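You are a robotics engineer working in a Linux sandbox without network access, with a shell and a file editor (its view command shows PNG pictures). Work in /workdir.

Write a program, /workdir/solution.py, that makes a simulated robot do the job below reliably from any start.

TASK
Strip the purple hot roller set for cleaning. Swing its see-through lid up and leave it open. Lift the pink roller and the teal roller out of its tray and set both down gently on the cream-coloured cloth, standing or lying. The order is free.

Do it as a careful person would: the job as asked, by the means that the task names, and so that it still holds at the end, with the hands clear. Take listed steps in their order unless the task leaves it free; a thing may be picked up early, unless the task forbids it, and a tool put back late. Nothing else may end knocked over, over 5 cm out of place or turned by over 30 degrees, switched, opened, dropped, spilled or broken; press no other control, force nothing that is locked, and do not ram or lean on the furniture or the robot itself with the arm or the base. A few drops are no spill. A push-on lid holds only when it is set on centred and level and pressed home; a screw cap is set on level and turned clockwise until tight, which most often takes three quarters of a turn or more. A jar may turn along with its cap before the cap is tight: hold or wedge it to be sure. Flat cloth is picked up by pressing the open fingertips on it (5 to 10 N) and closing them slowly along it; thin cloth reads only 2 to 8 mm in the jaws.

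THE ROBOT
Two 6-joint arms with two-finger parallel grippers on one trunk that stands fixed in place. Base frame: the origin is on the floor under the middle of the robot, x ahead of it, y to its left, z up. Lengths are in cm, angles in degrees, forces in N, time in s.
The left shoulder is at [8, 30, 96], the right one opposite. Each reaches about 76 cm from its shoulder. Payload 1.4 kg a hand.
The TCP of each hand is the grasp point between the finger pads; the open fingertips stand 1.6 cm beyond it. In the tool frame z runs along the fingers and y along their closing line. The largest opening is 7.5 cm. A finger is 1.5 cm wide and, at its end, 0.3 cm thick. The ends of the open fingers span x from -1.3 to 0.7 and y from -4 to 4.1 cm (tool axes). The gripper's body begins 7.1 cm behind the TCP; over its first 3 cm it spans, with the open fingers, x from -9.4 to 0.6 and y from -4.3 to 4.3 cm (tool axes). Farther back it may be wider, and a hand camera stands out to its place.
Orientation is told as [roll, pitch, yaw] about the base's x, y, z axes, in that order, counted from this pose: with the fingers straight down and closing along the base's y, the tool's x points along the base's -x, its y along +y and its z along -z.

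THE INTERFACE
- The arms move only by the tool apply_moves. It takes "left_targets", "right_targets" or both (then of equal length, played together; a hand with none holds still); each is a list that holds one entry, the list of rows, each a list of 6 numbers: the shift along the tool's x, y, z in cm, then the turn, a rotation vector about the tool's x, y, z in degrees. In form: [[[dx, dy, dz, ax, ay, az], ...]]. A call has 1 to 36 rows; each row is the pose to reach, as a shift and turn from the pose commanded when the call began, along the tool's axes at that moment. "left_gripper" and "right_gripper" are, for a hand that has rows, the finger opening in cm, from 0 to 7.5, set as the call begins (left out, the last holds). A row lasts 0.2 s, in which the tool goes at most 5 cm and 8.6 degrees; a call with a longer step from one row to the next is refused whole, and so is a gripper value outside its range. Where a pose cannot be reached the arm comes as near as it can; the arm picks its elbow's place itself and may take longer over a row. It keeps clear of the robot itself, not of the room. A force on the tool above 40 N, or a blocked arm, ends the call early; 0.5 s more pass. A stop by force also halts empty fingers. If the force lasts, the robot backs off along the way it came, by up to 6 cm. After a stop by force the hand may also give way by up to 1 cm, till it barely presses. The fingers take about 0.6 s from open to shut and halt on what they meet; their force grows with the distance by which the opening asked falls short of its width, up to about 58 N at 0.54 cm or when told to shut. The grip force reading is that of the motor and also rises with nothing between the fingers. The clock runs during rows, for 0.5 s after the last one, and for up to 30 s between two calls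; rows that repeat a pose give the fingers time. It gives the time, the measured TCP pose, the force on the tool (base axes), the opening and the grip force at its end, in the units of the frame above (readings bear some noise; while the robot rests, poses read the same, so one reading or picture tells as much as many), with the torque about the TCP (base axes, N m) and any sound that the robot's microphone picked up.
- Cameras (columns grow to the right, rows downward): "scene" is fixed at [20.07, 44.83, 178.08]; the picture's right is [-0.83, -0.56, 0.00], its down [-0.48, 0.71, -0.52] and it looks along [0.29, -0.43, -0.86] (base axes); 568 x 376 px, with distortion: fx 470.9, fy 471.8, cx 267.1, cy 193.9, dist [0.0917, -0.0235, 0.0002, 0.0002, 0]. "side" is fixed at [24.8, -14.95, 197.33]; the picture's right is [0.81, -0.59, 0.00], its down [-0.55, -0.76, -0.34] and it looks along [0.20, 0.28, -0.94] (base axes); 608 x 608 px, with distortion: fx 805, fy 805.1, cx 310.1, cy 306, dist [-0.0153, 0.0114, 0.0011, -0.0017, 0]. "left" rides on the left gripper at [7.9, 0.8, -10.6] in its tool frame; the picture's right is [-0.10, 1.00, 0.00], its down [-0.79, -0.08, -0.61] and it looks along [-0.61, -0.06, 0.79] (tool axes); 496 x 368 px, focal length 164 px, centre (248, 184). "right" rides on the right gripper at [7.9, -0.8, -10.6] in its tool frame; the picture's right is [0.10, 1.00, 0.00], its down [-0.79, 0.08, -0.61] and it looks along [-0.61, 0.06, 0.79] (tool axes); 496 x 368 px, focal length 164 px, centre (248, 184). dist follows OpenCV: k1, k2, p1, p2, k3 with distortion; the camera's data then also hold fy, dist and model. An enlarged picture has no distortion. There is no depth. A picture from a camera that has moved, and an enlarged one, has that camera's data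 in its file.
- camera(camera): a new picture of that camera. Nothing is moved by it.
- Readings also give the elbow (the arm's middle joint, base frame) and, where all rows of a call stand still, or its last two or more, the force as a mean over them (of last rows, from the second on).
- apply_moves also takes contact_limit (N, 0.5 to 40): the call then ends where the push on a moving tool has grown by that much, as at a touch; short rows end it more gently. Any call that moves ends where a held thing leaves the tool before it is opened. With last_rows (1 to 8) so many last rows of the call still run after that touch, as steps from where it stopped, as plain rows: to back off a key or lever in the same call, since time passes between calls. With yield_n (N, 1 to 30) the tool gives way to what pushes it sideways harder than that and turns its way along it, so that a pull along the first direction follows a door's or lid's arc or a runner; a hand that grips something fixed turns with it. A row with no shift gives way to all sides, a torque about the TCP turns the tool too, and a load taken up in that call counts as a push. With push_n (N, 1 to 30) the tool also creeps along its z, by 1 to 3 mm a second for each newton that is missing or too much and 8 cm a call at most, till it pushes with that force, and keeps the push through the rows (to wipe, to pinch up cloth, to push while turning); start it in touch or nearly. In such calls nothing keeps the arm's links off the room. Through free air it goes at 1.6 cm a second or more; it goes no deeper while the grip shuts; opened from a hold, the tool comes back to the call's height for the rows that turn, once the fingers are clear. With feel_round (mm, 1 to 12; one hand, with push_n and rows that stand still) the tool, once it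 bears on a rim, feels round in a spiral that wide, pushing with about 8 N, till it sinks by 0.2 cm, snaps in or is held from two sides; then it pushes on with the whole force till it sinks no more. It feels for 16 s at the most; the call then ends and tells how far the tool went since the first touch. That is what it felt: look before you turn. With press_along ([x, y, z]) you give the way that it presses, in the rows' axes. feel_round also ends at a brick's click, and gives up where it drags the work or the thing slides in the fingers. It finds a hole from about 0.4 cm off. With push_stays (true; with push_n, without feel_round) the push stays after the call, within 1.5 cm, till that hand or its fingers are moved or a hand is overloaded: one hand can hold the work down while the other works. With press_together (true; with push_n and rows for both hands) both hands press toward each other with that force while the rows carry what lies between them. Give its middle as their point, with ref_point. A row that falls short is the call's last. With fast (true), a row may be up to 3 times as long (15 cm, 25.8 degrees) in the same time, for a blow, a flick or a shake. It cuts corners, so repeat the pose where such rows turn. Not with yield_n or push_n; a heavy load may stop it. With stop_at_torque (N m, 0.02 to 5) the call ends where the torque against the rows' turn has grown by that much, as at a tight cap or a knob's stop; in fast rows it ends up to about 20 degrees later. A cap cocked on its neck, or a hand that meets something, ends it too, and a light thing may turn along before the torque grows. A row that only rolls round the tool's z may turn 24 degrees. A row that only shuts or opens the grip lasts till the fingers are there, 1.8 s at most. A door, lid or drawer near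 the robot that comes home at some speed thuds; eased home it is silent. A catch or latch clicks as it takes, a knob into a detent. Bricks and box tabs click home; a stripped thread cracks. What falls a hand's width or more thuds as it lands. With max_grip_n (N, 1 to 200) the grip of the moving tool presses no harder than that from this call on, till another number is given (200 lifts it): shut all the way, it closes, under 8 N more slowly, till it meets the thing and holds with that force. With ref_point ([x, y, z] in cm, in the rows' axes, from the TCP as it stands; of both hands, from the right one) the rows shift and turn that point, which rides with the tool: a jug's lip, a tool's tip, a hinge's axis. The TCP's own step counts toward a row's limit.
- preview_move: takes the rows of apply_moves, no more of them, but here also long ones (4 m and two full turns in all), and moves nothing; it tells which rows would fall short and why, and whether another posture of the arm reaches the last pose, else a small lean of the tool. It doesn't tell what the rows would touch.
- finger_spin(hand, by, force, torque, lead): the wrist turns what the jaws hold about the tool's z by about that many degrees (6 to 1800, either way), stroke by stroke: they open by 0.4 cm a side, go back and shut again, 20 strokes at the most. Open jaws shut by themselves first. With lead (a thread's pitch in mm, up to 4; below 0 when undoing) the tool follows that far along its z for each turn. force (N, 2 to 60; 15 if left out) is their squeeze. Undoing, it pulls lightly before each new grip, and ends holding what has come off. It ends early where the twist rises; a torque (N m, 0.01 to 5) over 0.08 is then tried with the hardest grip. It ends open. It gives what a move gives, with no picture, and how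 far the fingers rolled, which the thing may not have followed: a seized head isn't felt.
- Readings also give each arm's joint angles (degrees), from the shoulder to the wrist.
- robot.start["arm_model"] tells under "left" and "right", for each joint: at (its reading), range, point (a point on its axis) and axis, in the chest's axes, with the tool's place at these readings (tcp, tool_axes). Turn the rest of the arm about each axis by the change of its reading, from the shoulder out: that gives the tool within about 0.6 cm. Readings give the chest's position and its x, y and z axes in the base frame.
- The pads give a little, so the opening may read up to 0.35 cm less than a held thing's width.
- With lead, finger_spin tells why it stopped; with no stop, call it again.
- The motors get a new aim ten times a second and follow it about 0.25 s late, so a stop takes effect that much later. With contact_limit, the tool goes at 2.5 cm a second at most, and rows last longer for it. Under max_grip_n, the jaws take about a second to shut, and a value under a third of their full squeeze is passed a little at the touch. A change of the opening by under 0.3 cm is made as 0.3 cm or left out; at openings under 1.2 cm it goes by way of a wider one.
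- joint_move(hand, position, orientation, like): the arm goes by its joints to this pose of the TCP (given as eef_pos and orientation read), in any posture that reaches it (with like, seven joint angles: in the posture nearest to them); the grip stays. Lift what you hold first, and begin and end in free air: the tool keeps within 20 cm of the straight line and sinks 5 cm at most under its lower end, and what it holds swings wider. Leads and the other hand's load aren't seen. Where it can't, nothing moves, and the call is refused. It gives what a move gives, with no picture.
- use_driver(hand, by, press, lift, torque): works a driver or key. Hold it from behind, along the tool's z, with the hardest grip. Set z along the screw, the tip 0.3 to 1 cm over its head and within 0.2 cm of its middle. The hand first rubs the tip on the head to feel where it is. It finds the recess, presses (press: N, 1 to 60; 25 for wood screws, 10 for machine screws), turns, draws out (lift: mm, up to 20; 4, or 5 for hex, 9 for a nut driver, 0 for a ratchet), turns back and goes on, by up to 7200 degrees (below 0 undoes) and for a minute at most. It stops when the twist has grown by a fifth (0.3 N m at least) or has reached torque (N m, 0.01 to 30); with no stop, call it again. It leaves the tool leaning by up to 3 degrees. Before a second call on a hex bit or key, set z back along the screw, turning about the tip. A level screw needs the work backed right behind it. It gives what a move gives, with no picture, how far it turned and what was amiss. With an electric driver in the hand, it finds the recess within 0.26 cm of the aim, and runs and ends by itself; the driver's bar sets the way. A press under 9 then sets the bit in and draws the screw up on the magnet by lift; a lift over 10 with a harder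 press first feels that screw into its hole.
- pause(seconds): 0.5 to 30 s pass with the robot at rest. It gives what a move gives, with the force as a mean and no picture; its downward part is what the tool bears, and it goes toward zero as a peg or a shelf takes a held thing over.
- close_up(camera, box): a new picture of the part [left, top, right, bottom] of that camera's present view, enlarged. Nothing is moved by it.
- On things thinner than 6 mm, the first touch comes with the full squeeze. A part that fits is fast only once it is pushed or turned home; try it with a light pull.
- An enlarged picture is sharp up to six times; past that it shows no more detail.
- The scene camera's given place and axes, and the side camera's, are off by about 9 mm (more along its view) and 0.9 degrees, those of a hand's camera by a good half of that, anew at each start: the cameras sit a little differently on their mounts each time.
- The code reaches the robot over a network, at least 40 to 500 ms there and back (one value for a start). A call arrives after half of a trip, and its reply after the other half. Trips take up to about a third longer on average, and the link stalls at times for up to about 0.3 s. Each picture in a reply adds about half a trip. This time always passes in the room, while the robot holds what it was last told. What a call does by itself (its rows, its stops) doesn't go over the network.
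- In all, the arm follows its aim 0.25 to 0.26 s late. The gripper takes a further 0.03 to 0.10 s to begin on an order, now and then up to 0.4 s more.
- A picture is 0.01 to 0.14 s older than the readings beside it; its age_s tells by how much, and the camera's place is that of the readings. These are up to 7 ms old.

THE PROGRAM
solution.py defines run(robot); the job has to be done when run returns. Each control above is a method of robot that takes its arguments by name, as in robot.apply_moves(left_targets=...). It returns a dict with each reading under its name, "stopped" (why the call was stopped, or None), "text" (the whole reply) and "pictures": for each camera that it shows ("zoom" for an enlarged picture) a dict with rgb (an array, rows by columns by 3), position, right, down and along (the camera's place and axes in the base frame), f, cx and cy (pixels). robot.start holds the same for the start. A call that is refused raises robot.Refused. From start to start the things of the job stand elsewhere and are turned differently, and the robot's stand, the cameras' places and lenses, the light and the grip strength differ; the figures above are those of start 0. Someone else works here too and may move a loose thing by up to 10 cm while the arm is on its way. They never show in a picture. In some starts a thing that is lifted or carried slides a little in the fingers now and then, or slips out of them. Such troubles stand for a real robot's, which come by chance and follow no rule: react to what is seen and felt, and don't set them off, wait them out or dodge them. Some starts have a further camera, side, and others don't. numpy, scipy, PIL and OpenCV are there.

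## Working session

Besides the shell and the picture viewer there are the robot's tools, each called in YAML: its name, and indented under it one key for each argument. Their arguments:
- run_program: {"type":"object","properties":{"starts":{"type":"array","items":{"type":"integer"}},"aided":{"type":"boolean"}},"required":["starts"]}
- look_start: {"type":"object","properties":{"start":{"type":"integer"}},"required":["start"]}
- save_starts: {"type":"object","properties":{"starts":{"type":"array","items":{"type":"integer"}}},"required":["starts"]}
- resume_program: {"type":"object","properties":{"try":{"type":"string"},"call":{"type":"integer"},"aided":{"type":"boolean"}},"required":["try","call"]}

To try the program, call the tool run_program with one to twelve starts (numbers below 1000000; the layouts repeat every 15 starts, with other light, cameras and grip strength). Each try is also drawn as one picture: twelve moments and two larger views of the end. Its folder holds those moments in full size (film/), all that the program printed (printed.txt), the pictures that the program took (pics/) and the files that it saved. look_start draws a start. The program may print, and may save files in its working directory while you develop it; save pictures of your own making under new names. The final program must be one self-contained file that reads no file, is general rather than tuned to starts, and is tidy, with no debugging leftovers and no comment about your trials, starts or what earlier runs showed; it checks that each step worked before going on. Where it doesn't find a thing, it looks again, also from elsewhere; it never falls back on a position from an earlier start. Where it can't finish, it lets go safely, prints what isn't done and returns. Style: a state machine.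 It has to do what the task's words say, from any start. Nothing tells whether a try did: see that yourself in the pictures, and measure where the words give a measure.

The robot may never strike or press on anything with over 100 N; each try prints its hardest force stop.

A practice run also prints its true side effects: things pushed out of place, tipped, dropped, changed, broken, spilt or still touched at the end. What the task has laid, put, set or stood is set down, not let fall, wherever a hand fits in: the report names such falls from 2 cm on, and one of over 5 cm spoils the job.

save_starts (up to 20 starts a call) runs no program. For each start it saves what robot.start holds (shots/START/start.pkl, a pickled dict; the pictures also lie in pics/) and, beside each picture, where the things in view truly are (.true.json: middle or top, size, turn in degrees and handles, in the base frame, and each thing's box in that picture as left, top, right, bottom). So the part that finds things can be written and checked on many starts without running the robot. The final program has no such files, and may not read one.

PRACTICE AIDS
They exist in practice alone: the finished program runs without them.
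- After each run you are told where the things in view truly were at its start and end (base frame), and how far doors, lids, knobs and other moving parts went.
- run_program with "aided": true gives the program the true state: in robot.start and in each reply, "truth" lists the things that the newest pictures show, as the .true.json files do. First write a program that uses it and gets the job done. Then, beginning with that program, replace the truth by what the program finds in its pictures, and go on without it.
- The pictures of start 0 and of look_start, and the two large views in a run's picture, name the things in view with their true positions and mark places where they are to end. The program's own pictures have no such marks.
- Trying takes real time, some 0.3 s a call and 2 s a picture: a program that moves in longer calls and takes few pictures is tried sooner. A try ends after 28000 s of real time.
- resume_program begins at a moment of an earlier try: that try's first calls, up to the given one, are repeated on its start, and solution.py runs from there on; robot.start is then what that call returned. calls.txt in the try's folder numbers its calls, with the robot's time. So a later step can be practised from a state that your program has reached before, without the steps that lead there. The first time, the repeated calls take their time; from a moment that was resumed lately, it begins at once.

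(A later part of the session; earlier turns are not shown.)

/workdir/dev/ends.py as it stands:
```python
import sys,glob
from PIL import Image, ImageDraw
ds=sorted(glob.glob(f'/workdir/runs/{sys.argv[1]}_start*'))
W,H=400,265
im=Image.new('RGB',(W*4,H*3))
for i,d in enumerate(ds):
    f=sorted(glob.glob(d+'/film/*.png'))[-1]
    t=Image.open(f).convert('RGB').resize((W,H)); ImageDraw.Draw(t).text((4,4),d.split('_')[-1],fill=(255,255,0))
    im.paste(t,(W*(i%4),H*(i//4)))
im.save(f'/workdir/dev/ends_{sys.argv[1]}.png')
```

View /workdir/dev/ends_021.png

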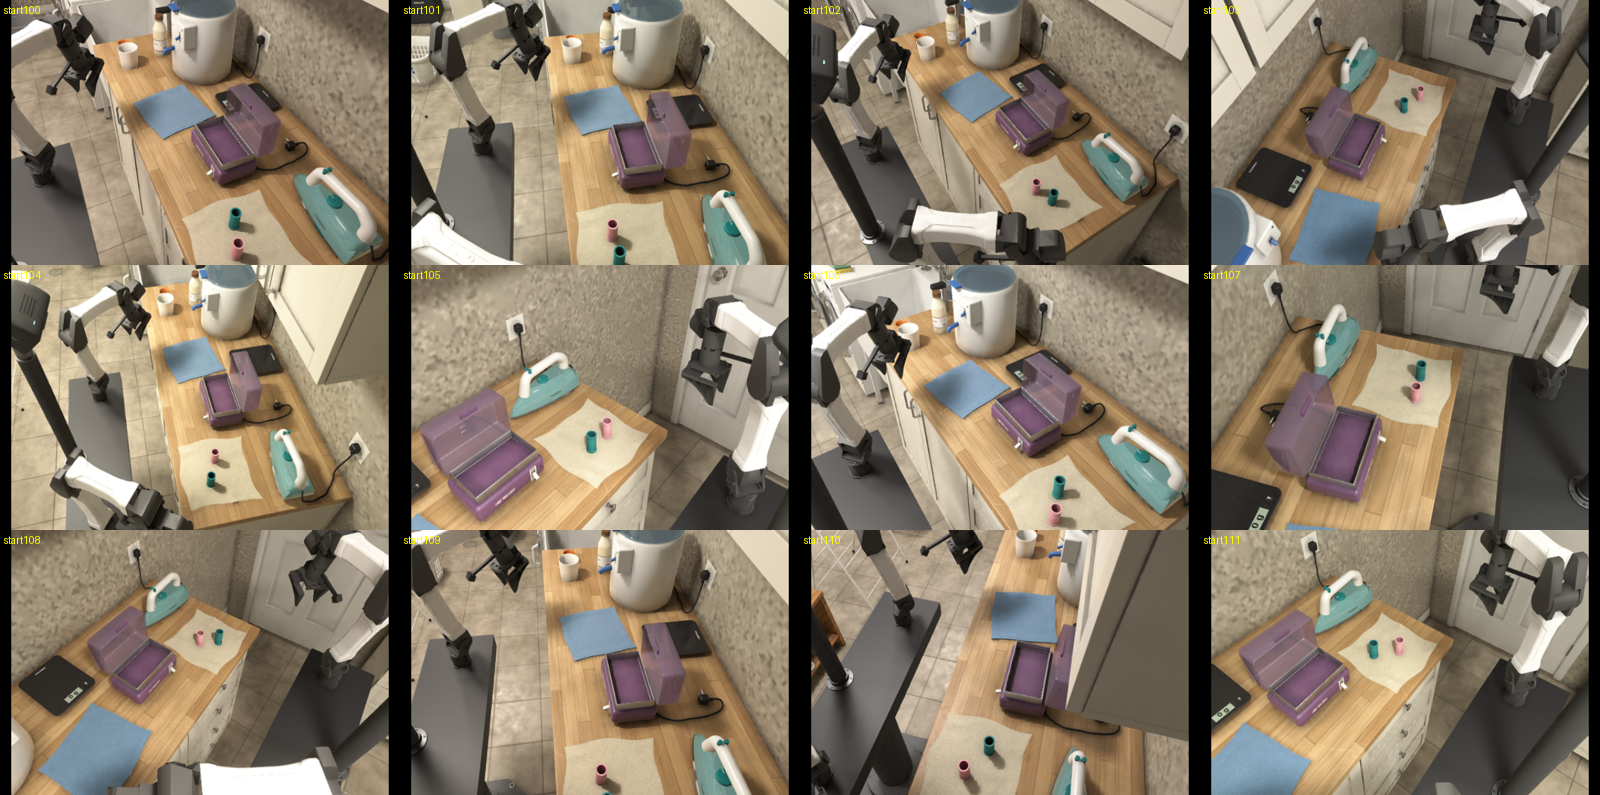

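run_program:
  starts: [112,113,114,1015,2016,3017,4018,5019,60020,70021,800022,900023]

```text
start 112: the program ran to its end; ended at 161 s after 86 calls; force stops 0; side effects: none; picture: runs/022_start112/film.png
truly, at the start (base frame, cm): hot roller lid middle [57.9, 16.0, 100.7], turned to -0.0 degrees (shut 0.0, open 95.0); hair roller middle [56.6, 17.5, 99.1], turned -54.0 degrees; cotton handkerchief middle [48.7, -12.7, 90.1], its own corners [[62.9, -26.5, 90.1], [62.7, -0.5, 90.2], [36.2, 0.0, 90.1], [36.4, -26.0, 90.5]], 100% lying open; hair roller middle [56.2, 23.8, 99.1], turned 0.0 degrees; blue washcloth middle [51.8, 45.1, 90.3], its own corners [[66.2, 35.2, 90.3], [62.1, 58.7, 90.3], [38.2, 54.8, 90.3], [42.4, 31.2, 90.4]], 100% lying open; hot roller set power switch middle [50.1, 9.5, 92.8], turned to -24.0 degrees (shut -24.0, open 24.0); hot roller set middle [58.0, 16.0, 94.2], turned -90.0 degrees; folding counter side top drawer middle [53.6, -5.8, 74.2], slid to 0.0 (shut 0.0, open 36.0); folding counter cupboard right door middle [36.8, 40.9, 47.5], turned to 0.0 degrees (shut 0.0, open 105.0); spin dryer power switch middle [60.1, 59.5, 110.6], turned to -24.0 degrees (shut -24.0, open 24.0); counter scale tare button middle [72.4, 31.5, 91.9], slid to -0.0 (shut 0.0, open 0.2); steam iron middle [75.0, -15.0, 97.6], turned -90.0 degrees
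truly, at the end (base frame, cm): hot roller lid middle [69.3, 16.0, 103.0], turned to 90.2 degrees (shut 0.0, open 95.0); hair roller middle [45.7, -16.8, 93.1], turned -92.0 degrees; cotton handkerchief middle [48.7, -12.7, 90.1], its own corners [[62.8, -26.5, 90.1], [62.7, -0.5, 90.2], [36.2, 0.0, 90.1], [36.4, -26.0, 90.5]], 100% lying open; hair roller middle [45.5, -9.5, 93.1], turned -9.0 degrees; blue washcloth middle [51.8, 45.1, 90.3], its own corners [[66.2, 35.2, 90.3], [62.1, 58.7, 90.3], [38.2, 54.8, 90.3], [42.4, 31.2, 90.4]], 100% lying open; spin dryer power switch middle [60.1, 59.5, 110.6], turned to -24.0 degrees (shut -24.0, open 24.0)
truly, parts that move: hot roller lid turns from 0 (shut) to 95 (open) degrees: -0 at the start, -0 to 90.2 on the way, 90.2 at the end; hot roller set power switch turns from -24 (shut) to 24 (open) degrees: -24 at the start, -24 to -24 on the way, -24 at the end; folding counter side top drawer slides from 0 (shut) to 360 (open) mm: 0 at the start, 0 to 0 on the way, 0 at the end; folding counter cupboard right door turns from 0 (shut) to 105 (open) degrees: 0 at the start, 0 to 0 on the way, 0 at the end; spin dryer power switch turns from -24 (shut) to 24 (open) degrees: -24 at the start, -24 to -24 on the way, -24 at the end; counter scale tare button slides from 0 (shut) to 2 (open) mm: -0 at the start, -0 to -0 on the way, -0 at the end; steam iron heat dial turns from 0 (shut) to 270 (open) degrees: 0 at the start, 0 to 0 on the way, 0 at the end; folding counter side second drawer slides from 0 (shut) to 360 (open) mm: 0 at the start, 0 to 0 on the way, 0 at the end
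Done: the lid stands open and both rollers rest on the cloth.

start 113: the program ran to its end; ended at 168 s after 82 calls; force stops 0; side effects: none; picture: runs/022_start113/film.png
truly, at the start (base frame, cm): hot roller lid middle [57.9, 6.0, 100.7], turned to -0.0 degrees (shut 0.0, open 95.0); hair roller middle [55.5, 8.1, 99.1], turned 152.0 degrees; cotton handkerchief middle [48.7, -22.7, 90.1], its own corners [[62.9, -36.5, 90.1], [62.7, -10.5, 90.2], [36.2, -10.0, 90.1], [36.4, -36.0, 90.5]], 100% lying open; hair roller middle [61.7, 2.9, 99.1], turned 83.0 degrees; blue washcloth middle [51.8, 35.1, 90.3], its own corners [[66.2, 25.2, 90.3], [62.1, 48.7, 90.3], [38.2, 44.8, 90.3], [42.4, 21.2, 90.4]], 100% lying open; spin dryer power switch middle [60.1, 49.5, 110.6], turned to -24.0 degrees (shut -24.0, open 24.0); hot roller set power switch middle [50.1, -0.5, 92.8], turned to -24.0 degrees (shut -24.0, open 24.0); hot roller set middle [58.0, 6.0, 94.2], turned -90.0 degrees; counter scale tare button middle [72.4, 21.5, 91.9], slid to -0.0 (shut 0.0, open 0.2)
truly, at the end (base frame, cm): hot roller lid middle [69.8, 6.0, 102.6], turned to 95.0 degrees (shut 0.0, open 95.0); hair roller middle [45.5, -24.1, 93.1], turned 132.0 degrees; cotton handkerchief middle [48.7, -22.7, 90.1], its own corners [[62.9, -36.5, 90.1], [62.7, -10.5, 90.2], [36.2, -10.0, 90.1], [36.4, -36.0, 90.5]], 100% lying open; hair roller middle [53.7, -18.6, 93.1], turned 32.0 degrees; blue washcloth middle [51.8, 35.1, 90.3], its own corners [[66.2, 25.2, 90.3], [62.1, 48.7, 90.3], [38.2, 44.8, 90.3], [42.4, 21.2, 90.4]], 100% lying open
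truly, parts that move: hot roller lid turns from 0 (shut) to 95 (open) degrees: -0 at the start, -0 to 95 on the way, 95 at the end; spin dryer power switch turns from -24 (shut) to 24 (open) degrees: -24 at the start, -24 to -24 on the way, -24 at the end; hot roller set power switch turns from -24 (shut) to 24 (open) degrees: -24 at the start, -24 to -24 on the way, -24 at the end; counter scale tare button slides from 0 (shut) to 2 (open) mm: -0 at the start, -0 to -0 on the way, -0 at the end; folding counter side top drawer slides from 0 (shut) to 360 (open) mm: 0 at the start, 0 to 0 on the way, 0 at the end; steam iron heat dial turns from 0 (shut) to 270 (open) degrees: 0 at the start, 0 to 0 on the way, 0 at the end; folding counter side second drawer slides from 0 (shut) to 360 (open) mm: 0 at the start, 0 to 0 on the way, 0 at the end
Done: the lid stands open and both rollers rest on the cloth.

start 114: the program ran to its end; ended at 163 s after 77 calls; force stops 0; side effects: none; picture: runs/022_start114/film.png
truly, at the start (base frame, cm): hot roller lid middle [57.9, 11.0, 100.7], turned to -0.0 degrees (shut 0.0, open 95.0); hair roller middle [54.9, 12.5, 99.1], turned 34.0 degrees; cotton handkerchief middle [48.7, -17.7, 90.1], its own corners [[62.9, -31.5, 90.1], [62.7, -5.5, 90.2], [36.2, -5.0, 90.1], [36.4, -31.0, 90.5]], 100% lying open; hair roller middle [61.1, 6.4, 99.1], turned 12.0 degrees; blue washcloth middle [51.8, 40.1, 90.3], its own corners [[66.2, 30.2, 90.3], [62.1, 53.7, 90.3], [38.2, 49.8, 90.3], [42.4, 26.2, 90.4]], 100% lying open; hot roller set power switch middle [50.1, 4.5, 92.8], turned to -24.0 degrees (shut -24.0, open 24.0); hot roller set middle [58.0, 11.0, 94.2], turned -90.0 degrees; spin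 dryer power switch middle [60.1, 54.5, 110.6], turned to -24.0 degrees (shut -24.0, open 24.0); counter scale tare button middle [72.4, 26.5, 91.9], slid to -0.0 (shut 0.0, open 0.2)
truly, at the end (base frame, cm): hot roller lid middle [69.1, 11.0, 103.1], turned to 89.0 degrees (shut 0.0, open 95.0); hair roller middle [51.1, -14.5, 93.1], turned 19.0 degrees; cotton handkerchief middle [48.7, -17.7, 90.1], its own corners [[62.8, -31.5, 90.1], [62.7, -5.5, 90.2], [36.2, -5.0, 90.1], [36.4, -31.0, 90.5]], 100% lying open; hair roller middle [47.5, -21.7, 93.1], turned -31.0 degrees; blue washcloth middle [51.8, 40.1, 90.3], its own corners [[66.2, 30.2, 90.3], [62.1, 53.7, 90.3], [38.2, 49.8, 90.3], [42.4, 26.2, 90.4]], 100% lying open; spin dryer power switch middle [60.1, 54.5, 110.6], turned to -24.0 degrees (shut -24.0, open 24.0)
truly, parts that move: hot roller lid turns from 0 (shut) to 95 (open) degrees: -0 at the start, -0 to 89.3 on the way, 89 at the end; hot roller set power switch turns from -24 (shut) to 24 (open) degrees: -24 at the start, -24 to -24 on the way, -24 at the end; spin dryer power switch turns from -24 (shut) to 24 (open) degrees: -24 at the start, -24 to -24 on the way, -24 at the end; counter scale tare button slides from 0 (shut) to 2 (open) mm: -0 at the start, -0 to -0 on the way, -0 at the end; folding counter side top drawer slides from 0 (shut) to 360 (open) mm: 0 at the start, 0 to 0 on the way, 0 at the end; steam iron heat dial turns from 0 (shut) to 270 (open) degrees: 0 at the start, 0 to 0 on the way, 0 at the end; folding counter side second drawer slides from 0 (shut) to 360 (open) mm: 0 at the start, 0 to 0 on the way, 0 at the end
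Done: the lid stands open and both rollers rest on the cloth.

start 1015: the program ran to its end; ended at 197 s after 94 calls; force stops 0; side effects: none; picture: runs/022_start1015/film.png
truly, at the start (base frame, cm): hot roller lid middle [62.9, 11.0, 100.7], turned to -0.0 degrees (shut 0.0, open 95.0); hair roller middle [61.0, 16.4, 99.1], turned 62.0 degrees; cotton handkerchief middle [53.7, -17.7, 90.1], its own corners [[67.9, -31.5, 90.1], [67.7, -5.5, 90.2], [41.2, -5.0, 90.1], [41.4, -31.0, 90.5]], 100% lying open; hair roller middle [60.6, 3.6, 99.1], turned 29.0 degrees; blue washcloth middle [56.8, 40.1, 90.3], its own corners [[71.2, 30.2, 90.3], [67.1, 53.7, 90.3], [43.2, 49.8, 90.3], [47.4, 26.2, 90.4]], 100% lying open; hot roller set power switch middle [55.1, 4.5, 92.8], turned to -24.0 degrees (shut -24.0, open 24.0); folding counter side top drawer middle [58.6, -10.8, 74.2], slid to 0.0 (shut 0.0, open 36.0); hot roller set middle [63.0, 11.0, 94.2], turned -90.0 degrees; folding counter cupboard right door middle [41.8, 35.9, 47.5], turned to 0.0 degrees (shut 0.0, open 105.0)
truly, at the end (base frame, cm): hot roller lid middle [74.6, 11.0, 102.8], turned to 93.2 degrees (shut 0.0, open 95.0); hair roller middle [59.0, -14.2, 93.1], turned 30.0 degrees; cotton handkerchief middle [53.7, -17.7, 90.1], its own corners [[67.9, -31.5, 90.1], [67.7, -5.5, 90.2], [41.2, -5.0, 90.1], [41.4, -31.0, 90.5]], 100% lying open; hair roller middle [52.6, -20.4, 93.1], turned -3.0 degrees; blue washcloth middle [56.8, 40.1, 90.3], its own corners [[71.2, 30.2, 90.3], [67.1, 53.7, 90.3], [43.2, 49.8, 90.3], [47.4, 26.2, 90.4]], 100% lying open; spin dryer power switch middle [65.1, 54.5, 110.6], turned to -24.0 degrees (shut -24.0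, open 24.0); catch cup middle [50.0, 77.0, 94.3], turned 90.0 degrees
truly, parts that move: hot roller lid turns from 0 (shut) to 95 (open) degrees: -0 at the start, -0 to 93.2 on the way, 93.2 at the end; hot roller set power switch turns from -24 (shut) to 24 (open) degrees: -24 at the start, -24 to -24 on the way, -24 at the end; folding counter side top drawer slides from 0 (shut) to 360 (open) mm: 0 at the start, 0 to 0 on the way, 0 at the end; folding counter cupboard right door turns from 0 (shut) to 105 (open) degrees: 0 at the start, 0 to 0 on the way, 0 at the end; spin dryer power switch turns from -24 (shut) to 24 (open) degrees: -24 at the start, -24 to -24 on the way, -24 at the end; counter scale tare button slides from 0 (shut) to 2 (open) mm: -0 at the start, -0 to -0 on the way, -0 at the end; steam iron heat dial turns from 0 (shut) to 270 (open) degrees: 0 at the start, 0 to 0 on the way, 0 at the end
Done: the lid stands open and both rollers rest on the cloth.

start 2016: the program ran to its end; ended at 189 s after 79 calls; force stops 0; side effects: none; picture: runs/022_start2016/film.png
truly, at the start (base frame, cm): hot roller lid middle [57.9, 11.0, 100.7], turned to -0.0 degrees (shut 0.0, open 95.0); hair roller middle [59.3, 15.2, 99.1], turned 117.0 degrees; cotton handkerchief middle [48.7, -17.7, 90.1], its own corners [[62.9, -31.5, 90.1], [62.7, -5.5, 90.2], [36.2, -5.0, 90.1], [36.4, -31.0, 90.5]], 100% lying open; hair roller middle [61.3, 4.4, 99.1], turned -36.0 degrees; blue washcloth middle [51.8, 40.1, 90.3], its own corners [[66.2, 30.2, 90.3], [62.1, 53.7, 90.3], [38.2, 49.8, 90.3], [42.4, 26.2, 90.4]], 100% lying open; hot roller set power switch middle [50.1, 4.5, 92.8], turned to -24.0 degrees (shut -24.0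, open 24.0); hot roller set middle [58.0, 11.0, 94.2], turned -90.0 degrees; spin dryer power switch middle [60.1, 54.5, 110.6], turned to -24.0 degrees (shut -24.0, open 24.0); counter scale tare button middle [72.4, 26.5, 91.9], slid to -0.0 (shut 0.0, open 0.2)
truly, at the end (base frame, cm): hot roller lid middle [68.9, 11.0, 103.2], turned to 87.6 degrees (shut 0.0, open 95.0); hair roller middle [45.8, -20.2, 93.1], turned 81.0 degrees; cotton handkerchief middle [48.7, -17.7, 90.1], its own corners [[62.8, -31.5, 90.1], [62.7, -5.5, 90.2], [36.2, -5.0, 90.1], [36.4, -31.0, 90.5]], 100% lying open; hair roller middle [54.3, -14.2, 93.1], turned -78.0 degrees; blue washcloth middle [51.8, 40.1, 90.3], its own corners [[66.2, 30.2, 90.3], [62.1, 53.7, 90.3], [38.2, 49.8, 90.3], [42.4, 26.2, 90.4]], 100% lying open; spin dryer power switch middle [60.1, 54.5, 110.6], turned to -24.0 degrees (shut -24.0, open 24.0)
truly, parts that move: hot roller lid turns from 0 (shut) to 95 (open) degrees: -0 at the start, -0 to 87.6 on the way, 87.6 at the end; hot roller set power switch turns from -24 (shut) to 24 (open) degrees: -24 at the start, -24 to -24 on the way, -24 at the end; spin dryer power switch turns from -24 (shut) to 24 (open) degrees: -24 at the start, -24 to -24 on the way, -24 at the end; counter scale tare button slides from 0 (shut) to 2 (open) mm: -0 at the start, -0 to -0 on the way, -0 at the end; folding counter side top drawer slides from 0 (shut) to 360 (open) mm: 0 at the start, 0 to 0 on the way, 0 at the end; steam iron heat dial turns from 0 (shut) to 270 (open) degrees: 0 at the start, 0 to 0 on the way, 0 at the end; folding counter side second drawer slides from 0 (shut) to 360 (open) mm: 0 at the start, 0 to 0 on the way, 0 at the end
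Done: the lid stands open and both rollers rest on the cloth.

start 3017: the program ran to its end; ended at 185 s after 84 calls; force stops 0; side effects: none; picture: runs/022_start3017/film.png
truly, at the start (base frame, cm): hot roller lid middle [57.9, 11.0, 100.7], turned to -0.0 degrees (shut 0.0, open 95.0); hair roller middle [60.4, 18.9, 99.1], turned 75.0 degrees; cotton handkerchief middle [48.7, -17.7, 90.1], its own corners [[62.9, -31.5, 90.1], [62.7, -5.5, 90.2], [36.2, -5.0, 90.1], [36.4, -31.0, 90.5]], 100% lying open; hair roller middle [55.2, 7.2, 99.1], turned 123.0 degrees; blue washcloth middle [51.8, 40.1, 90.3], its own corners [[66.2, 30.2, 90.3], [62.1, 53.7, 90.3], [38.2, 49.8, 90.3], [42.4, 26.2, 90.4]], 100% lying open; hot roller set power switch middle [50.1, 4.5, 92.8], turned to -24.0 degrees (shut -24.0, open 24.0); hot roller set middle [58.0, 11.0, 94.2], turned -90.0 degrees; spin dryer power switch middle [60.1, 54.5, 110.6], turned to -24.0 degrees (shut -24.0, open 24.0)
truly, at the end (base frame, cm): hot roller lid middle [69.5, 11.0, 102.8], turned to 92.3 degrees (shut 0.0, open 95.0); hair roller middle [46.3, -12.9, 93.1], turned 25.0 degrees; cotton handkerchief middle [48.7, -17.7, 90.1], its own corners [[62.9, -31.5, 90.1], [62.7, -5.5, 90.2], [36.2, -5.0, 90.1], [36.4, -31.0, 90.5]], 100% lying open; hair roller middle [47.0, -21.5, 93.1], turned 97.0 degrees; blue washcloth middle [51.8, 40.1, 90.3], its own corners [[66.2, 30.2, 90.3], [62.1, 53.7, 90.3], [38.2, 49.8, 90.3], [42.4, 26.2, 90.4]], 100% lying open
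truly, parts that move: hot roller lid turns from 0 (shut) to 95 (open) degrees: -0 at the start, -0 to 92.3 on the way, 92.3 at the end; hot roller set power switch turns from -24 (shut) to 24 (open) degrees: -24 at the start, -24 to -24 on the way, -24 at the end; spin dryer power switch turns from -24 (shut) to 24 (open) degrees: -24 at the start, -24 to -24 on the way, -24 at the end; folding counter side top drawer slides from 0 (shut) to 360 (open) mm: 0 at the start, 0 to 0 on the way, 0 at the end; counter scale tare button slides from 0 (shut) to 2 (open) mm: -0 at the start, -0 to -0 on the way, -0 at the end; steam iron heat dial turns from 0 (shut) to 270 (open) degrees: 0 at the start, 0 to 0 on the way, 0 at the end; folding counter side second drawer slides from 0 (shut) to 360 (open) mm: 0 at the start, 0 to 0 on the way, 0 at the end
Done: the lid stands open and both rollers rest on the cloth.

start 4018: the program ran to its end; ended at 151 s after 78 calls; force stops 0; side effects: none; picture: runs/022_start4018/film.png
truly, at the start (base frame, cm): hot roller lid middle [57.9, 11.0, 100.7], turned to -0.0 degrees (shut 0.0, open 95.0); hair roller middle [57.0, 14.7, 99.1], turned -140.0 degrees; cotton handkerchief middle [48.7, -17.7, 90.1], its own corners [[62.9, -31.5, 90.1], [62.7, -5.5, 90.2], [36.2, -5.0, 90.1], [36.4, -31.0, 90.5]], 100% lying open; hair roller middle [60.1, 7.8, 99.1], turned -97.0 degrees; blue washcloth middle [51.8, 40.1, 90.3], its own corners [[66.2, 30.2, 90.3], [62.1, 53.7, 90.3], [38.2, 49.8, 90.3], [42.4, 26.2, 90.4]], 100% lying open; hot roller set power switch middle [50.1, 4.5, 92.8], turned to -24.0 degrees (shut -24.0, open 24.0); hot roller set middle [58.0, 11.0, 94.2], turned -90.0 degrees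; spin dryer power switch middle [60.1, 54.5, 110.6], turned to -24.0 degrees (shut -24.0, open 24.0); counter scale tare button middle [72.4, 26.5, 91.9], slid to -0.0 (shut 0.0, open 0.2)
truly, at the end (base frame, cm): hot roller lid middle [69.0, 11.0, 103.2], turned to 88.3 degrees (shut 0.0, open 95.0); hair roller middle [45.8, -22.2, 93.1], turned -175.0 degrees; cotton handkerchief middle [48.7, -17.7, 90.1], its own corners [[62.9, -31.5, 90.1], [62.7, -5.5, 90.2], [36.2, -5.0, 90.1], [36.4, -31.0, 90.5]], 100% lying open; hair roller middle [47.7, -14.5, 93.1], turned -128.0 degrees; blue washcloth middle [51.8, 40.1, 90.3], its own corners [[66.2, 30.2, 90.3], [62.1, 53.7, 90.3], [38.2, 49.8, 90.3], [42.4, 26.2, 90.4]], 100% lying open; spin dryer power switch middle [60.1, 54.5, 110.6], turned to -24.0 degrees (shut -24.0, open 24.0)
truly, parts that move: hot roller lid turns from 0 (shut) to 95 (open) degrees: -0 at the start, -0 to 88.3 on the way, 88.3 at the end; hot roller set power switch turns from -24 (shut) to 24 (open) degrees: -24 at the start, -24 to -24 on the way, -24 at the end; spin dryer power switch turns from -24 (shut) to 24 (open) degrees: -24 at the start, -24 to -24 on the way, -24 at the end; counter scale tare button slides from 0 (shut) to 2 (open) mm: -0 at the start, -0 to -0 on the way, -0 at the end; folding counter side top drawer slides from 0 (shut) to 360 (open) mm: 0 at the start, 0 to 0 on the way, 0 at the end; steam iron heat dial turns from 0 (shut) to 270 (open) degrees: 0 at the start, 0 to 0 on the way, 0 at the end; folding counter side second drawer slides from 0 (shut) to 360 (open) mm: 0 at the start, 0 to 0 on the way, 0 at the end
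Done: the lid stands open and both rollers rest on the cloth.

start 5019: the program ran to its end; ended at 154 s after 80 calls; force stops 0; side effects: none; picture: runs/022_start5019/film.png
truly, at the start (base frame, cm): hot roller lid middle [57.9, 11.0, 100.7], turned to -0.0 degrees (shut 0.0, open 95.0); hair roller middle [54.9, 12.5, 99.1], turned 34.0 degrees; cotton handkerchief middle [48.7, -17.7, 90.1], its own corners [[62.9, -31.5, 90.1], [62.7, -5.5, 90.2], [36.2, -5.0, 90.1], [36.4, -31.0, 90.5]], 100% lying open; hair roller middle [61.1, 6.4, 99.1], turned 12.0 degrees; blue washcloth middle [51.8, 40.1, 90.3], its own corners [[66.2, 30.2, 90.3], [62.1, 53.7, 90.3], [38.2, 49.8, 90.3], [42.4, 26.2, 90.4]], 100% lying open; hot roller set power switch middle [50.1, 4.5, 92.8], turned to -24.0 degrees (shut -24.0, open 24.0); hot roller set middle [58.0, 11.0, 94.2], turned -90.0 degrees; spin dryer power switch middle [60.1, 54.5, 110.6], turned to -24.0 degrees (shut -24.0, open 24.0); counter scale tare button middle [72.4, 26.5, 91.9], slid to -0.0 (shut 0.0, open 0.2)
truly, at the end (base frame, cm): hot roller lid middle [69.4, 11.0, 102.9], turned to 91.3 degrees (shut 0.0, open 95.0); hair roller middle [47.7, -20.9, 93.1], turned -2.0 degrees; cotton handkerchief middle [48.7, -17.7, 90.1], its own corners [[62.8, -31.5, 90.1], [62.7, -5.5, 90.2], [36.2, -5.0, 90.1], [36.4, -31.0, 90.5]], 100% lying open; hair roller middle [51.3, -12.3, 93.1], turned -10.0 degrees; blue washcloth middle [51.8, 40.1, 90.3], its own corners [[66.2, 30.2, 90.3], [62.1, 53.7, 90.3], [38.2, 49.8, 90.3], [42.4, 26.2, 90.4]], 100% lying open; catch cup middle [45.0, 77.0, 94.3], turned 90.0 degrees
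truly, parts that move: hot roller lid turns from 0 (shut) to 95 (open) degrees: -0 at the start, -0 to 93.1 on the way, 91.3 at the end; hot roller set power switch turns from -24 (shut) to 24 (open) degrees: -24 at the start, -24 to -24 on the way, -24 at the end; spin dryer power switch turns from -24 (shut) to 24 (open) degrees: -24 at the start, -24 to -24 on the way, -24 at the end; counter scale tare button slides from 0 (shut) to 2 (open) mm: -0 at the start, -0 to -0 on the way, -0 at the end; folding counter side top drawer slides from 0 (shut) to 360 (open) mm: 0 at the start, 0 to 0 on the way, 0 at the end; steam iron heat dial turns from 0 (shut) to 270 (open) degrees: 0 at the start, 0 to 0 on the way, 0 at the end; folding counter side second drawer slides from 0 (shut) to 360 (open) mm: 0 at the start, 0 to 0 on the way, 0 at the end
Done: the lid stands open and both rollers rest on the cloth.

start 60020: the program ran to its end; ended at 154 s after 82 calls; force stops 0; side effects: none; picture: runs/022_start60020/film.png
truly, at the start (base frame, cm): hot roller lid middle [57.9, 11.0, 100.7], turned to -0.0 degrees (shut 0.0, open 95.0); hair roller middle [60.4, 14.5, 99.1], turned 104.0 degrees; cotton handkerchief middle [48.7, -17.7, 90.1], its own corners [[62.9, -31.5, 90.1], [62.7, -5.5, 90.2], [36.2, -5.0, 90.1], [36.4, -31.0, 90.5]], 100% lying open; hair roller middle [61.1, 5.8, 99.1], turned -24.0 degrees; blue washcloth middle [51.8, 40.1, 90.3], its own corners [[66.2, 30.2, 90.3], [62.1, 53.7, 90.3], [38.2, 49.8, 90.3], [42.4, 26.2, 90.4]], 100% lying open; hot roller set power switch middle [50.1, 4.5, 92.8], turned to -24.0 degrees (shut -24.0, open 24.0); hot roller set middle [58.0, 11.0, 94.2], turned -90.0 degrees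; spin dryer power switch middle [60.1, 54.5, 110.6], turned to -24.0 degrees (shut -24.0, open 24.0); counter scale tare button middle [72.4, 26.5, 91.9], slid to -0.0 (shut 0.0, open 0.2)
truly, at the end (base frame, cm): hot roller lid middle [69.6, 11.0, 102.8], turned to 93.4 degrees (shut 0.0, open 95.0); hair roller middle [46.9, -21.3, 93.1], turned 64.0 degrees; cotton handkerchief middle [48.7, -17.7, 90.1], its own corners [[62.9, -31.5, 90.1], [62.7, -5.5, 90.2], [36.2, -5.0, 90.1], [36.4, -31.0, 90.5]], 100% lying open; hair roller middle [49.9, -13.8, 93.1], turned -55.0 degrees; blue washcloth middle [51.8, 40.1, 90.3], its own corners [[66.2, 30.2, 90.3], [62.1, 53.7, 90.3], [38.2, 49.8, 90.3], [42.4, 26.2, 90.4]], 100% lying open
truly, parts that move: hot roller lid turns from 0 (shut) to 95 (open) degrees: -0 at the start, -0 to 93.4 on the way, 93.4 at the end; hot roller set power switch turns from -24 (shut) to 24 (open) degrees: -24 at the start, -24 to -24 on the way, -24 at the end; spin dryer power switch turns from -24 (shut) to 24 (open) degrees: -24 at the start, -24 to -24 on the way, -24 at the end; counter scale tare button slides from 0 (shut) to 2 (open) mm: -0 at the start, -0 to -0 on the way, -0 at the end; folding counter side top drawer slides from 0 (shut) to 360 (open) mm: 0 at the start, 0 to 0 on the way, 0 at the end; steam iron heat dial turns from 0 (shut) to 270 (open) degrees: 0 at the start, 0 to 0 on the way, 0 at the end; folding counter side second drawer slides from 0 (shut) to 360 (open) mm: 0 at the start, 0 to 0 on the way, 0 at the end
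Done: the lid stands open and both rollers rest on the cloth.

start 70021: the program ran to its end; ended at 157 s after 79 calls; force stops 0; side effects: none; picture: runs/022_start70021/film.png
truly, at the start (base frame, cm): hot roller lid middle [57.9, 11.0, 100.7], turned to -0.0 degrees (shut 0.0, open 95.0); hair roller middle [57.7, 12.8, 99.1], turned -73.0 degrees; cotton handkerchief middle [48.7, -17.7, 90.1], its own corners [[62.9, -31.5, 90.1], [62.7, -5.5, 90.2], [36.2, -5.0, 90.1], [36.4, -31.0, 90.5]], 100% lying open; hair roller middle [59.1, 6.8, 99.1], turned -112.0 degrees; blue washcloth middle [51.8, 40.1, 90.3], its own corners [[66.2, 30.2, 90.3], [62.1, 53.7, 90.3], [38.2, 49.8, 90.3], [42.4, 26.2, 90.4]], 100% lying open; hot roller set power switch middle [50.1, 4.5, 92.8], turned to -24.0 degrees (shut -24.0, open 24.0); hot roller set middle [58.0, 11.0, 94.2], turned -90.0 degrees; spin dryer power switch middle [60.1, 54.5, 110.6], turned to -24.0 degrees (shut -24.0, open 24.0); counter scale tare button middle [72.4, 26.5, 91.9], slid to -0.0 (shut 0.0, open 0.2)
truly, at the end (base frame, cm): hot roller lid middle [69.4, 11.0, 102.9], turned to 91.2 degrees (shut 0.0, open 95.0); hair roller middle [45.9, -20.6, 93.1], turned -112.0 degrees; cotton handkerchief middle [48.7, -17.7, 90.1], its own corners [[62.9, -31.5, 90.1], [62.7, -5.5, 90.2], [36.2, -5.0, 90.1], [36.4, -31.0, 90.5]], 100% lying open; hair roller middle [51.8, -13.0, 93.1], turned -133.0 degrees; blue washcloth middle [51.8, 40.1, 90.3], its own corners [[66.2, 30.2, 90.3], [62.1, 53.7, 90.3], [38.2, 49.8, 90.3], [42.4, 26.2, 90.4]], 100% lying open; spin dryer power switch middle [60.1, 54.5, 110.6], turned to -24.0 degrees (shut -24.0, open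 24.0); catch cup middle [45.0, 77.0, 94.3], turned 90.0 degrees
truly, parts that move: hot roller lid turns from 0 (shut) to 95 (open) degrees: -0 at the start, -0 to 92.1 on the way, 91.2 at the end; hot roller set power switch turns from -24 (shut) to 24 (open) degrees: -24 at the start, -24 to -24 on the way, -24 at the end; spin dryer power switch turns from -24 (shut) to 24 (open) degrees: -24 at the start, -24 to -24 on the way, -24 at the end; counter scale tare button slides from 0 (shut) to 2 (open) mm: -0 at the start, -0 to -0 on the way, -0 at the end; folding counter side top drawer slides from 0 (shut) to 360 (open) mm: 0 at the start, 0 to 0 on the way, 0 at the end; steam iron heat dial turns from 0 (shut) to 270 (open) degrees: 0 at the start, 0 to 0 on the way, 0 at the end; folding counter side second drawer slides from 0 (shut) to 360 (open) mm: 0 at the start, 0 to 0 on the way, 0 at the end
Done: the lid stands open and both rollers rest on the cloth.

start 800022: the program ran to its end; ended at 198 s after 94 calls; force stops 0; side effects: none; picture: runs/022_start800022/film.png
truly, at the start (base frame, cm): hot roller lid middle [62.9, 6.0, 100.7], turned to -0.0 degrees (shut 0.0, open 95.0); hair roller middle [65.3, 6.6, 99.1], turned 173.0 degrees; cotton handkerchief middle [53.7, -22.7, 90.1], its own corners [[67.9, -36.5, 90.1], [67.7, -10.5, 90.2], [41.2, -10.0, 90.1], [41.4, -36.0, 90.5]], 100% lying open; hair roller middle [59.2, 2.0, 99.1], turned 111.0 degrees; blue washcloth middle [56.8, 35.1, 90.3], its own corners [[71.2, 25.2, 90.3], [67.1, 48.7, 90.3], [43.2, 44.8, 90.3], [47.4, 21.2, 90.4]], 100% lying open; folding counter side top drawer middle [58.6, -15.8, 74.2], slid to 0.0 (shut 0.0, open 36.0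); hot roller set power switch middle [55.1, -0.5, 92.8], turned to -24.0 degrees (shut -24.0, open 24.0); hot roller set middle [63.0, 6.0, 94.2], turned -90.0 degrees; folding counter cupboard right door middle [41.8, 30.9, 47.5], turned to 0.0 degrees (shut 0.0, open 105.0)
truly, at the end (base frame, cm): hot roller lid middle [74.2, 6.0, 103.1], turned to 89.4 degrees (shut 0.0, open 95.0); hair roller middle [53.5, -16.4, 93.1], turned 142.0 degrees; cotton handkerchief middle [53.7, -22.7, 90.1], its own corners [[67.9, -36.5, 90.1], [67.7, -10.5, 90.2], [41.2, -10.0, 90.1], [41.4, -36.0, 90.5]], 100% lying open; hair roller middle [50.3, -25.0, 93.1], turned 74.0 degrees; blue washcloth middle [56.8, 35.1, 90.3], its own corners [[71.2, 25.2, 90.3], [67.1, 48.7, 90.3], [43.2, 44.8, 90.3], [47.4, 21.2, 90.4]], 100% lying open; catch cup middle [50.0, 72.0, 94.3], turned 90.0 degrees; spin dryer power switch middle [65.1, 49.5, 110.6], turned to -24.0 degrees (shut -24.0, open 24.0)
truly, parts that move: hot roller lid turns from 0 (shut) to 95 (open) degrees: -0 at the start, -0 to 89.4 on the way, 89.4 at the end; folding counter side top drawer slides from 0 (shut) to 360 (open) mm: 0 at the start, 0 to 0 on the way, 0 at the end; hot roller set power switch turns from -24 (shut) to 24 (open) degrees: -24 at the start, -24 to -24 on the way, -24 at the end; folding counter cupboard right door turns from 0 (shut) to 105 (open) degrees: 0 at the start, 0 to 0 on the way, 0 at the end; spin dryer power switch turns from -24 (shut) to 24 (open) degrees: -24 at the start, -24 to -24 on the way, -24 at the end; counter scale tare button slides from 0 (shut) to 2 (open) mm: -0 at the start, -0 to -0 on the way, -0 at the end; steam iron heat dial turns from 0 (shut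) to 270 (open) degrees: 0 at the start, 0 to 0 on the way, 0 at the end; folding counter side second drawer slides from 0 (shut) to 360 (open) mm: 0 at the start, 0 to 0 on the way, 0 at the end
Done: the lid stands open and both rollers rest on the cloth.

start 900023: the program ran to its end; ended at 157 s after 81 calls; force stops 0; side effects: none; picture: runs/022_start900023/film.png
truly, at the start (base frame, cm): hot roller lid middle [57.9, 6.0, 100.7], turned to -0.0 degrees (shut 0.0, open 95.0); hair roller middle [55.5, 8.1, 99.1], turned 152.0 degrees; cotton handkerchief middle [48.7, -22.7, 90.1], its own corners [[62.9, -36.5, 90.1], [62.7, -10.5, 90.2], [36.2, -10.0, 90.1], [36.4, -36.0, 90.5]], 100% lying open; hair roller middle [61.7, 2.9, 99.1], turned 83.0 degrees; blue washcloth middle [51.8, 35.1, 90.3], its own corners [[66.2, 25.2, 90.3], [62.1, 48.7, 90.3], [38.2, 44.8, 90.3], [42.4, 21.2, 90.4]], 100% lying open; spin dryer power switch middle [60.1, 49.5, 110.6], turned to -24.0 degrees (shut -24.0, open 24.0); hot roller set power switch middle [50.1, -0.5, 92.8], turned to -24.0 degrees (shut -24.0, open 24.0); hot roller set middle [58.0, 6.0, 94.2], turned -90.0 degrees; counter scale tare button middle [72.4, 21.5, 91.9], slid to -0.0 (shut 0.0, open 0.2)
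truly, at the end (base frame, cm): hot roller lid middle [69.2, 6.0, 103.0], turned to 90.1 degrees (shut 0.0, open 95.0); hair roller middle [44.7, -25.5, 93.1], turned 123.0 degrees; cotton handkerchief middle [48.7, -22.7, 90.1], its own corners [[62.9, -36.5, 90.1], [62.7, -10.5, 90.2], [36.2, -10.0, 90.1], [36.4, -36.0, 90.5]], 100% lying open; hair roller middle [48.9, -17.4, 93.1], turned 38.0 degrees; blue washcloth middle [51.8, 35.1, 90.3], its own corners [[66.2, 25.2, 90.3], [62.1, 48.7, 90.3], [38.2, 44.8, 90.3], [42.4, 21.2, 90.4]], 100% lying open; catch cup middle [45.0, 72.0, 94.3], turned 90.0 degrees; spin dryer power switch middle [60.1, 49.5, 110.6], turned to -24.0 degrees (shut -24.0, open 24.0); dosing cup middle [46.0, 83.0, 92.5], turned 90.0 degrees
truly, parts that move: hot roller lid turns from 0 (shut) to 95 (open) degrees: -0 at the start, -0 to 90.1 on the way, 90.1 at the end; spin dryer power switch turns from -24 (shut) to 24 (open) degrees: -24 at the start, -24 to -24 on the way, -24 at the end; hot roller set power switch turns from -24 (shut) to 24 (open) degrees: -24 at the start, -24 to -24 on the way, -24 at the end; counter scale tare button slides from 0 (shut) to 2 (open) mm: -0 at the start, -0 to -0 on the way, -0 at the end; folding counter side top drawer slides from 0 (shut) to 360 (open) mm: 0 at the start, 0 to 0 on the way, 0 at the end; steam iron heat dial turns from 0 (shut) to 270 (open) degrees: 0 at the start, 0 to 0 on the way, 0 at the end; folding counter side second drawer slides from 0 (shut) to 360 (open) mm: 0 at the start, 0 to 0 on the way, 0 at the end
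Done: the lid stands open and both rollers rest on the cloth.
```

```bash
cd /workdir && python3 dev/ends.py 022; cmp solution.py runs/022_start900023/solution.py && echo same; grep -il "slip\|slid\|left the\|thud" runs/02[12]_*/calls.txt; head -c 600 runs/021_start109/calls.txt
```

```text
same
1 3.5 s apply_moves
2 7.0 s apply_moves
3 7.2 s camera
4 7.5 s camera
5 13.8 s apply_moves
6 14.0 s close_up
7 17.9 s apply_moves
8 18.1 s close_up
9 20.6 s apply_moves
10 21.7 s apply_moves
11 22.8 s apply_moves
12 23.0 s close_up
13 25.1 s apply_moves
14 26.2 s apply_moves
15 26.4 s close_up
16 27.9 s apply_moves
17 32.0 s apply_moves
18 37.8 s apply_moves
19 40.7 s apply_moves
20 43.0 s apply_moves
21 43.2 s camera
22 43.5 s camera
23 46.4 s apply_moves
24 48.1 s apply_moves
25 50.0 s apply_moves
26 52.5 s apply_moves
27 52.7 s camera
28 57.5 s apply_moves
29 57.7 s camera
30 58.0 s camera
```

View /workdir/dev/ends_022.png

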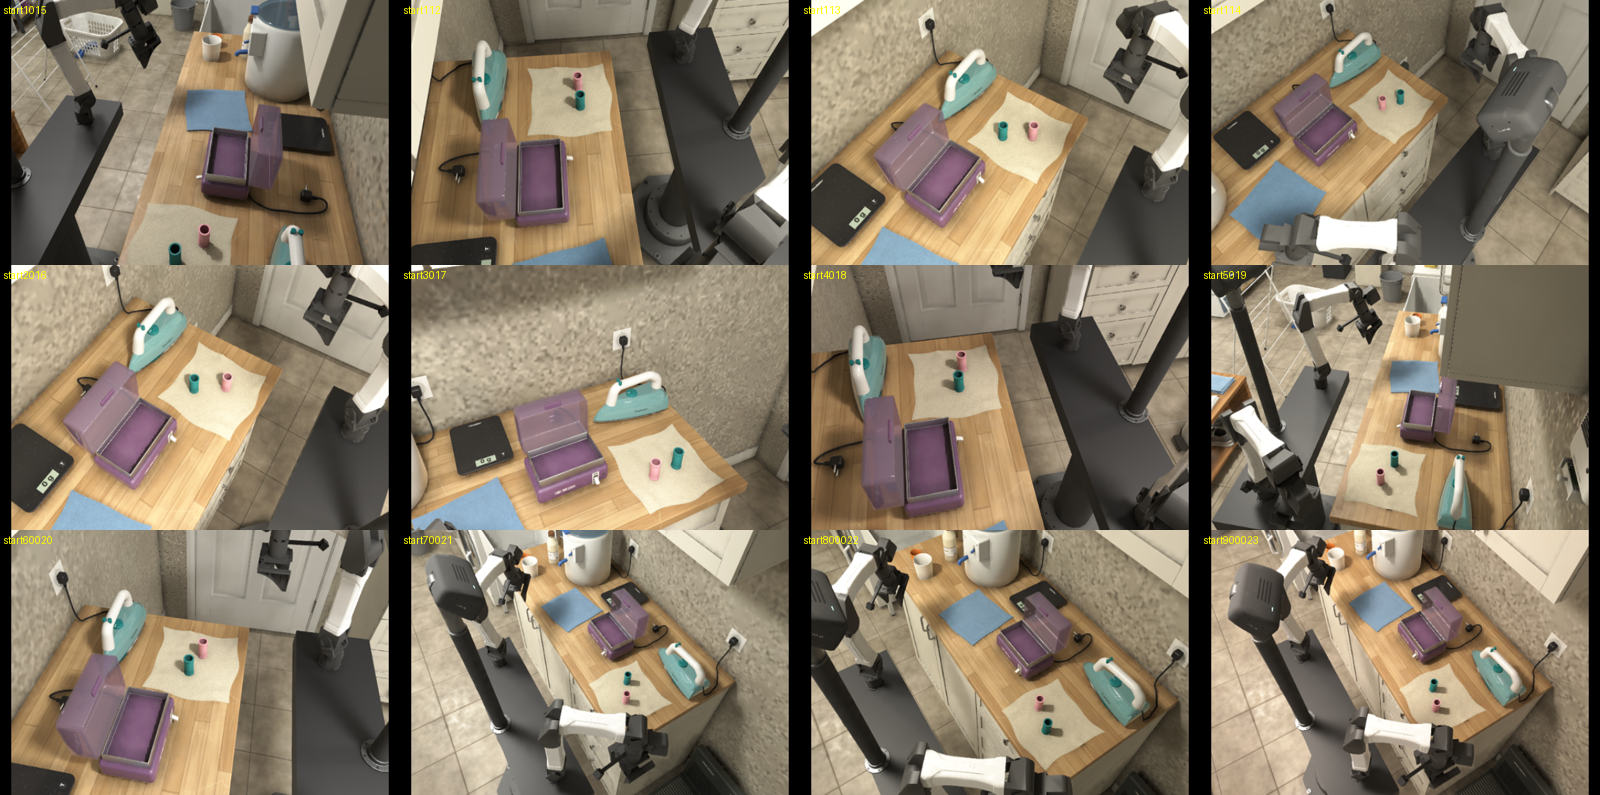

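View /workdir/runs/021_start109/film.png

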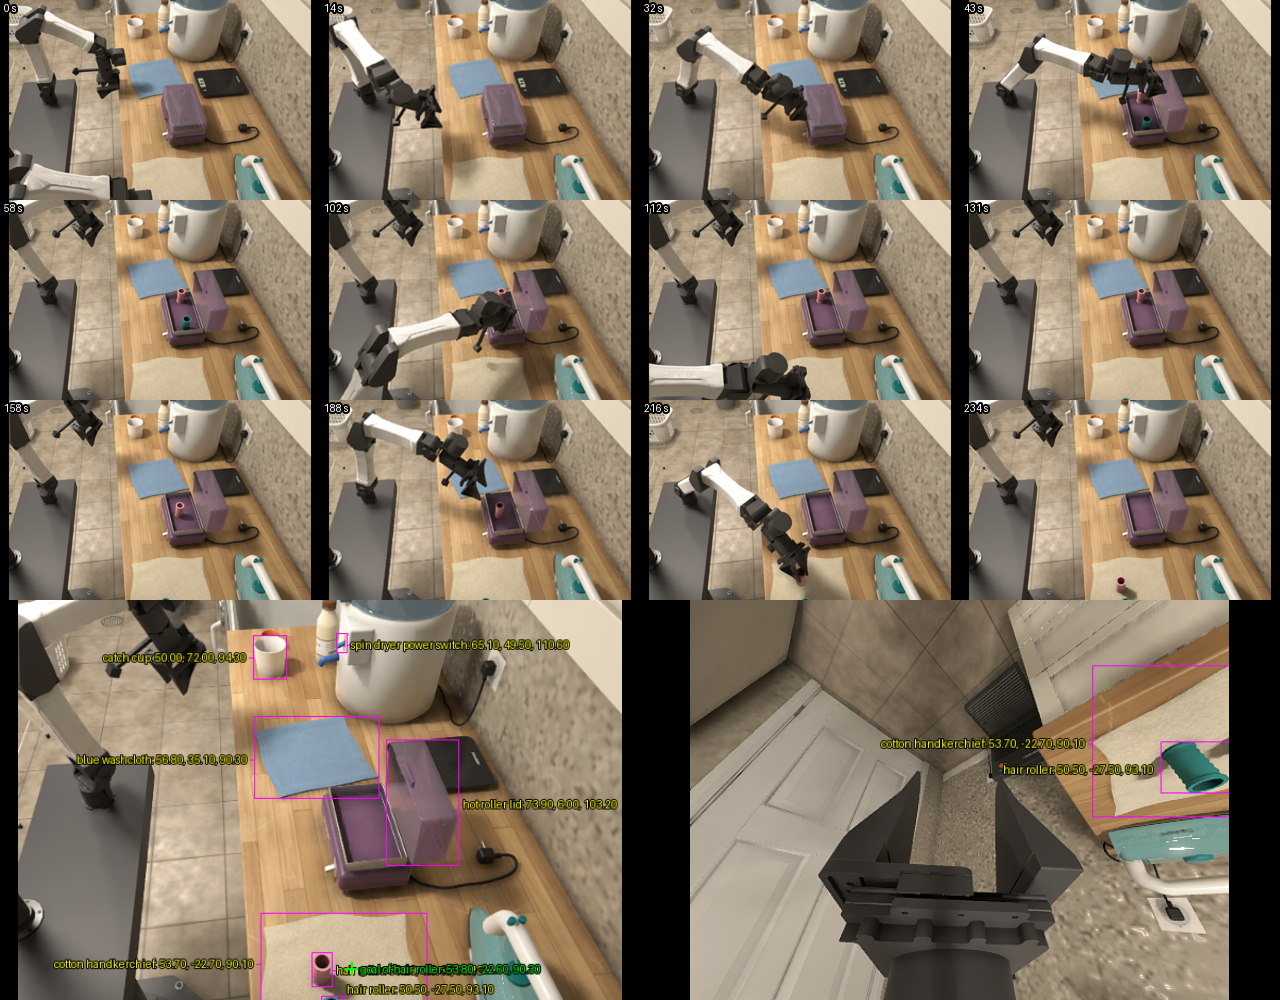

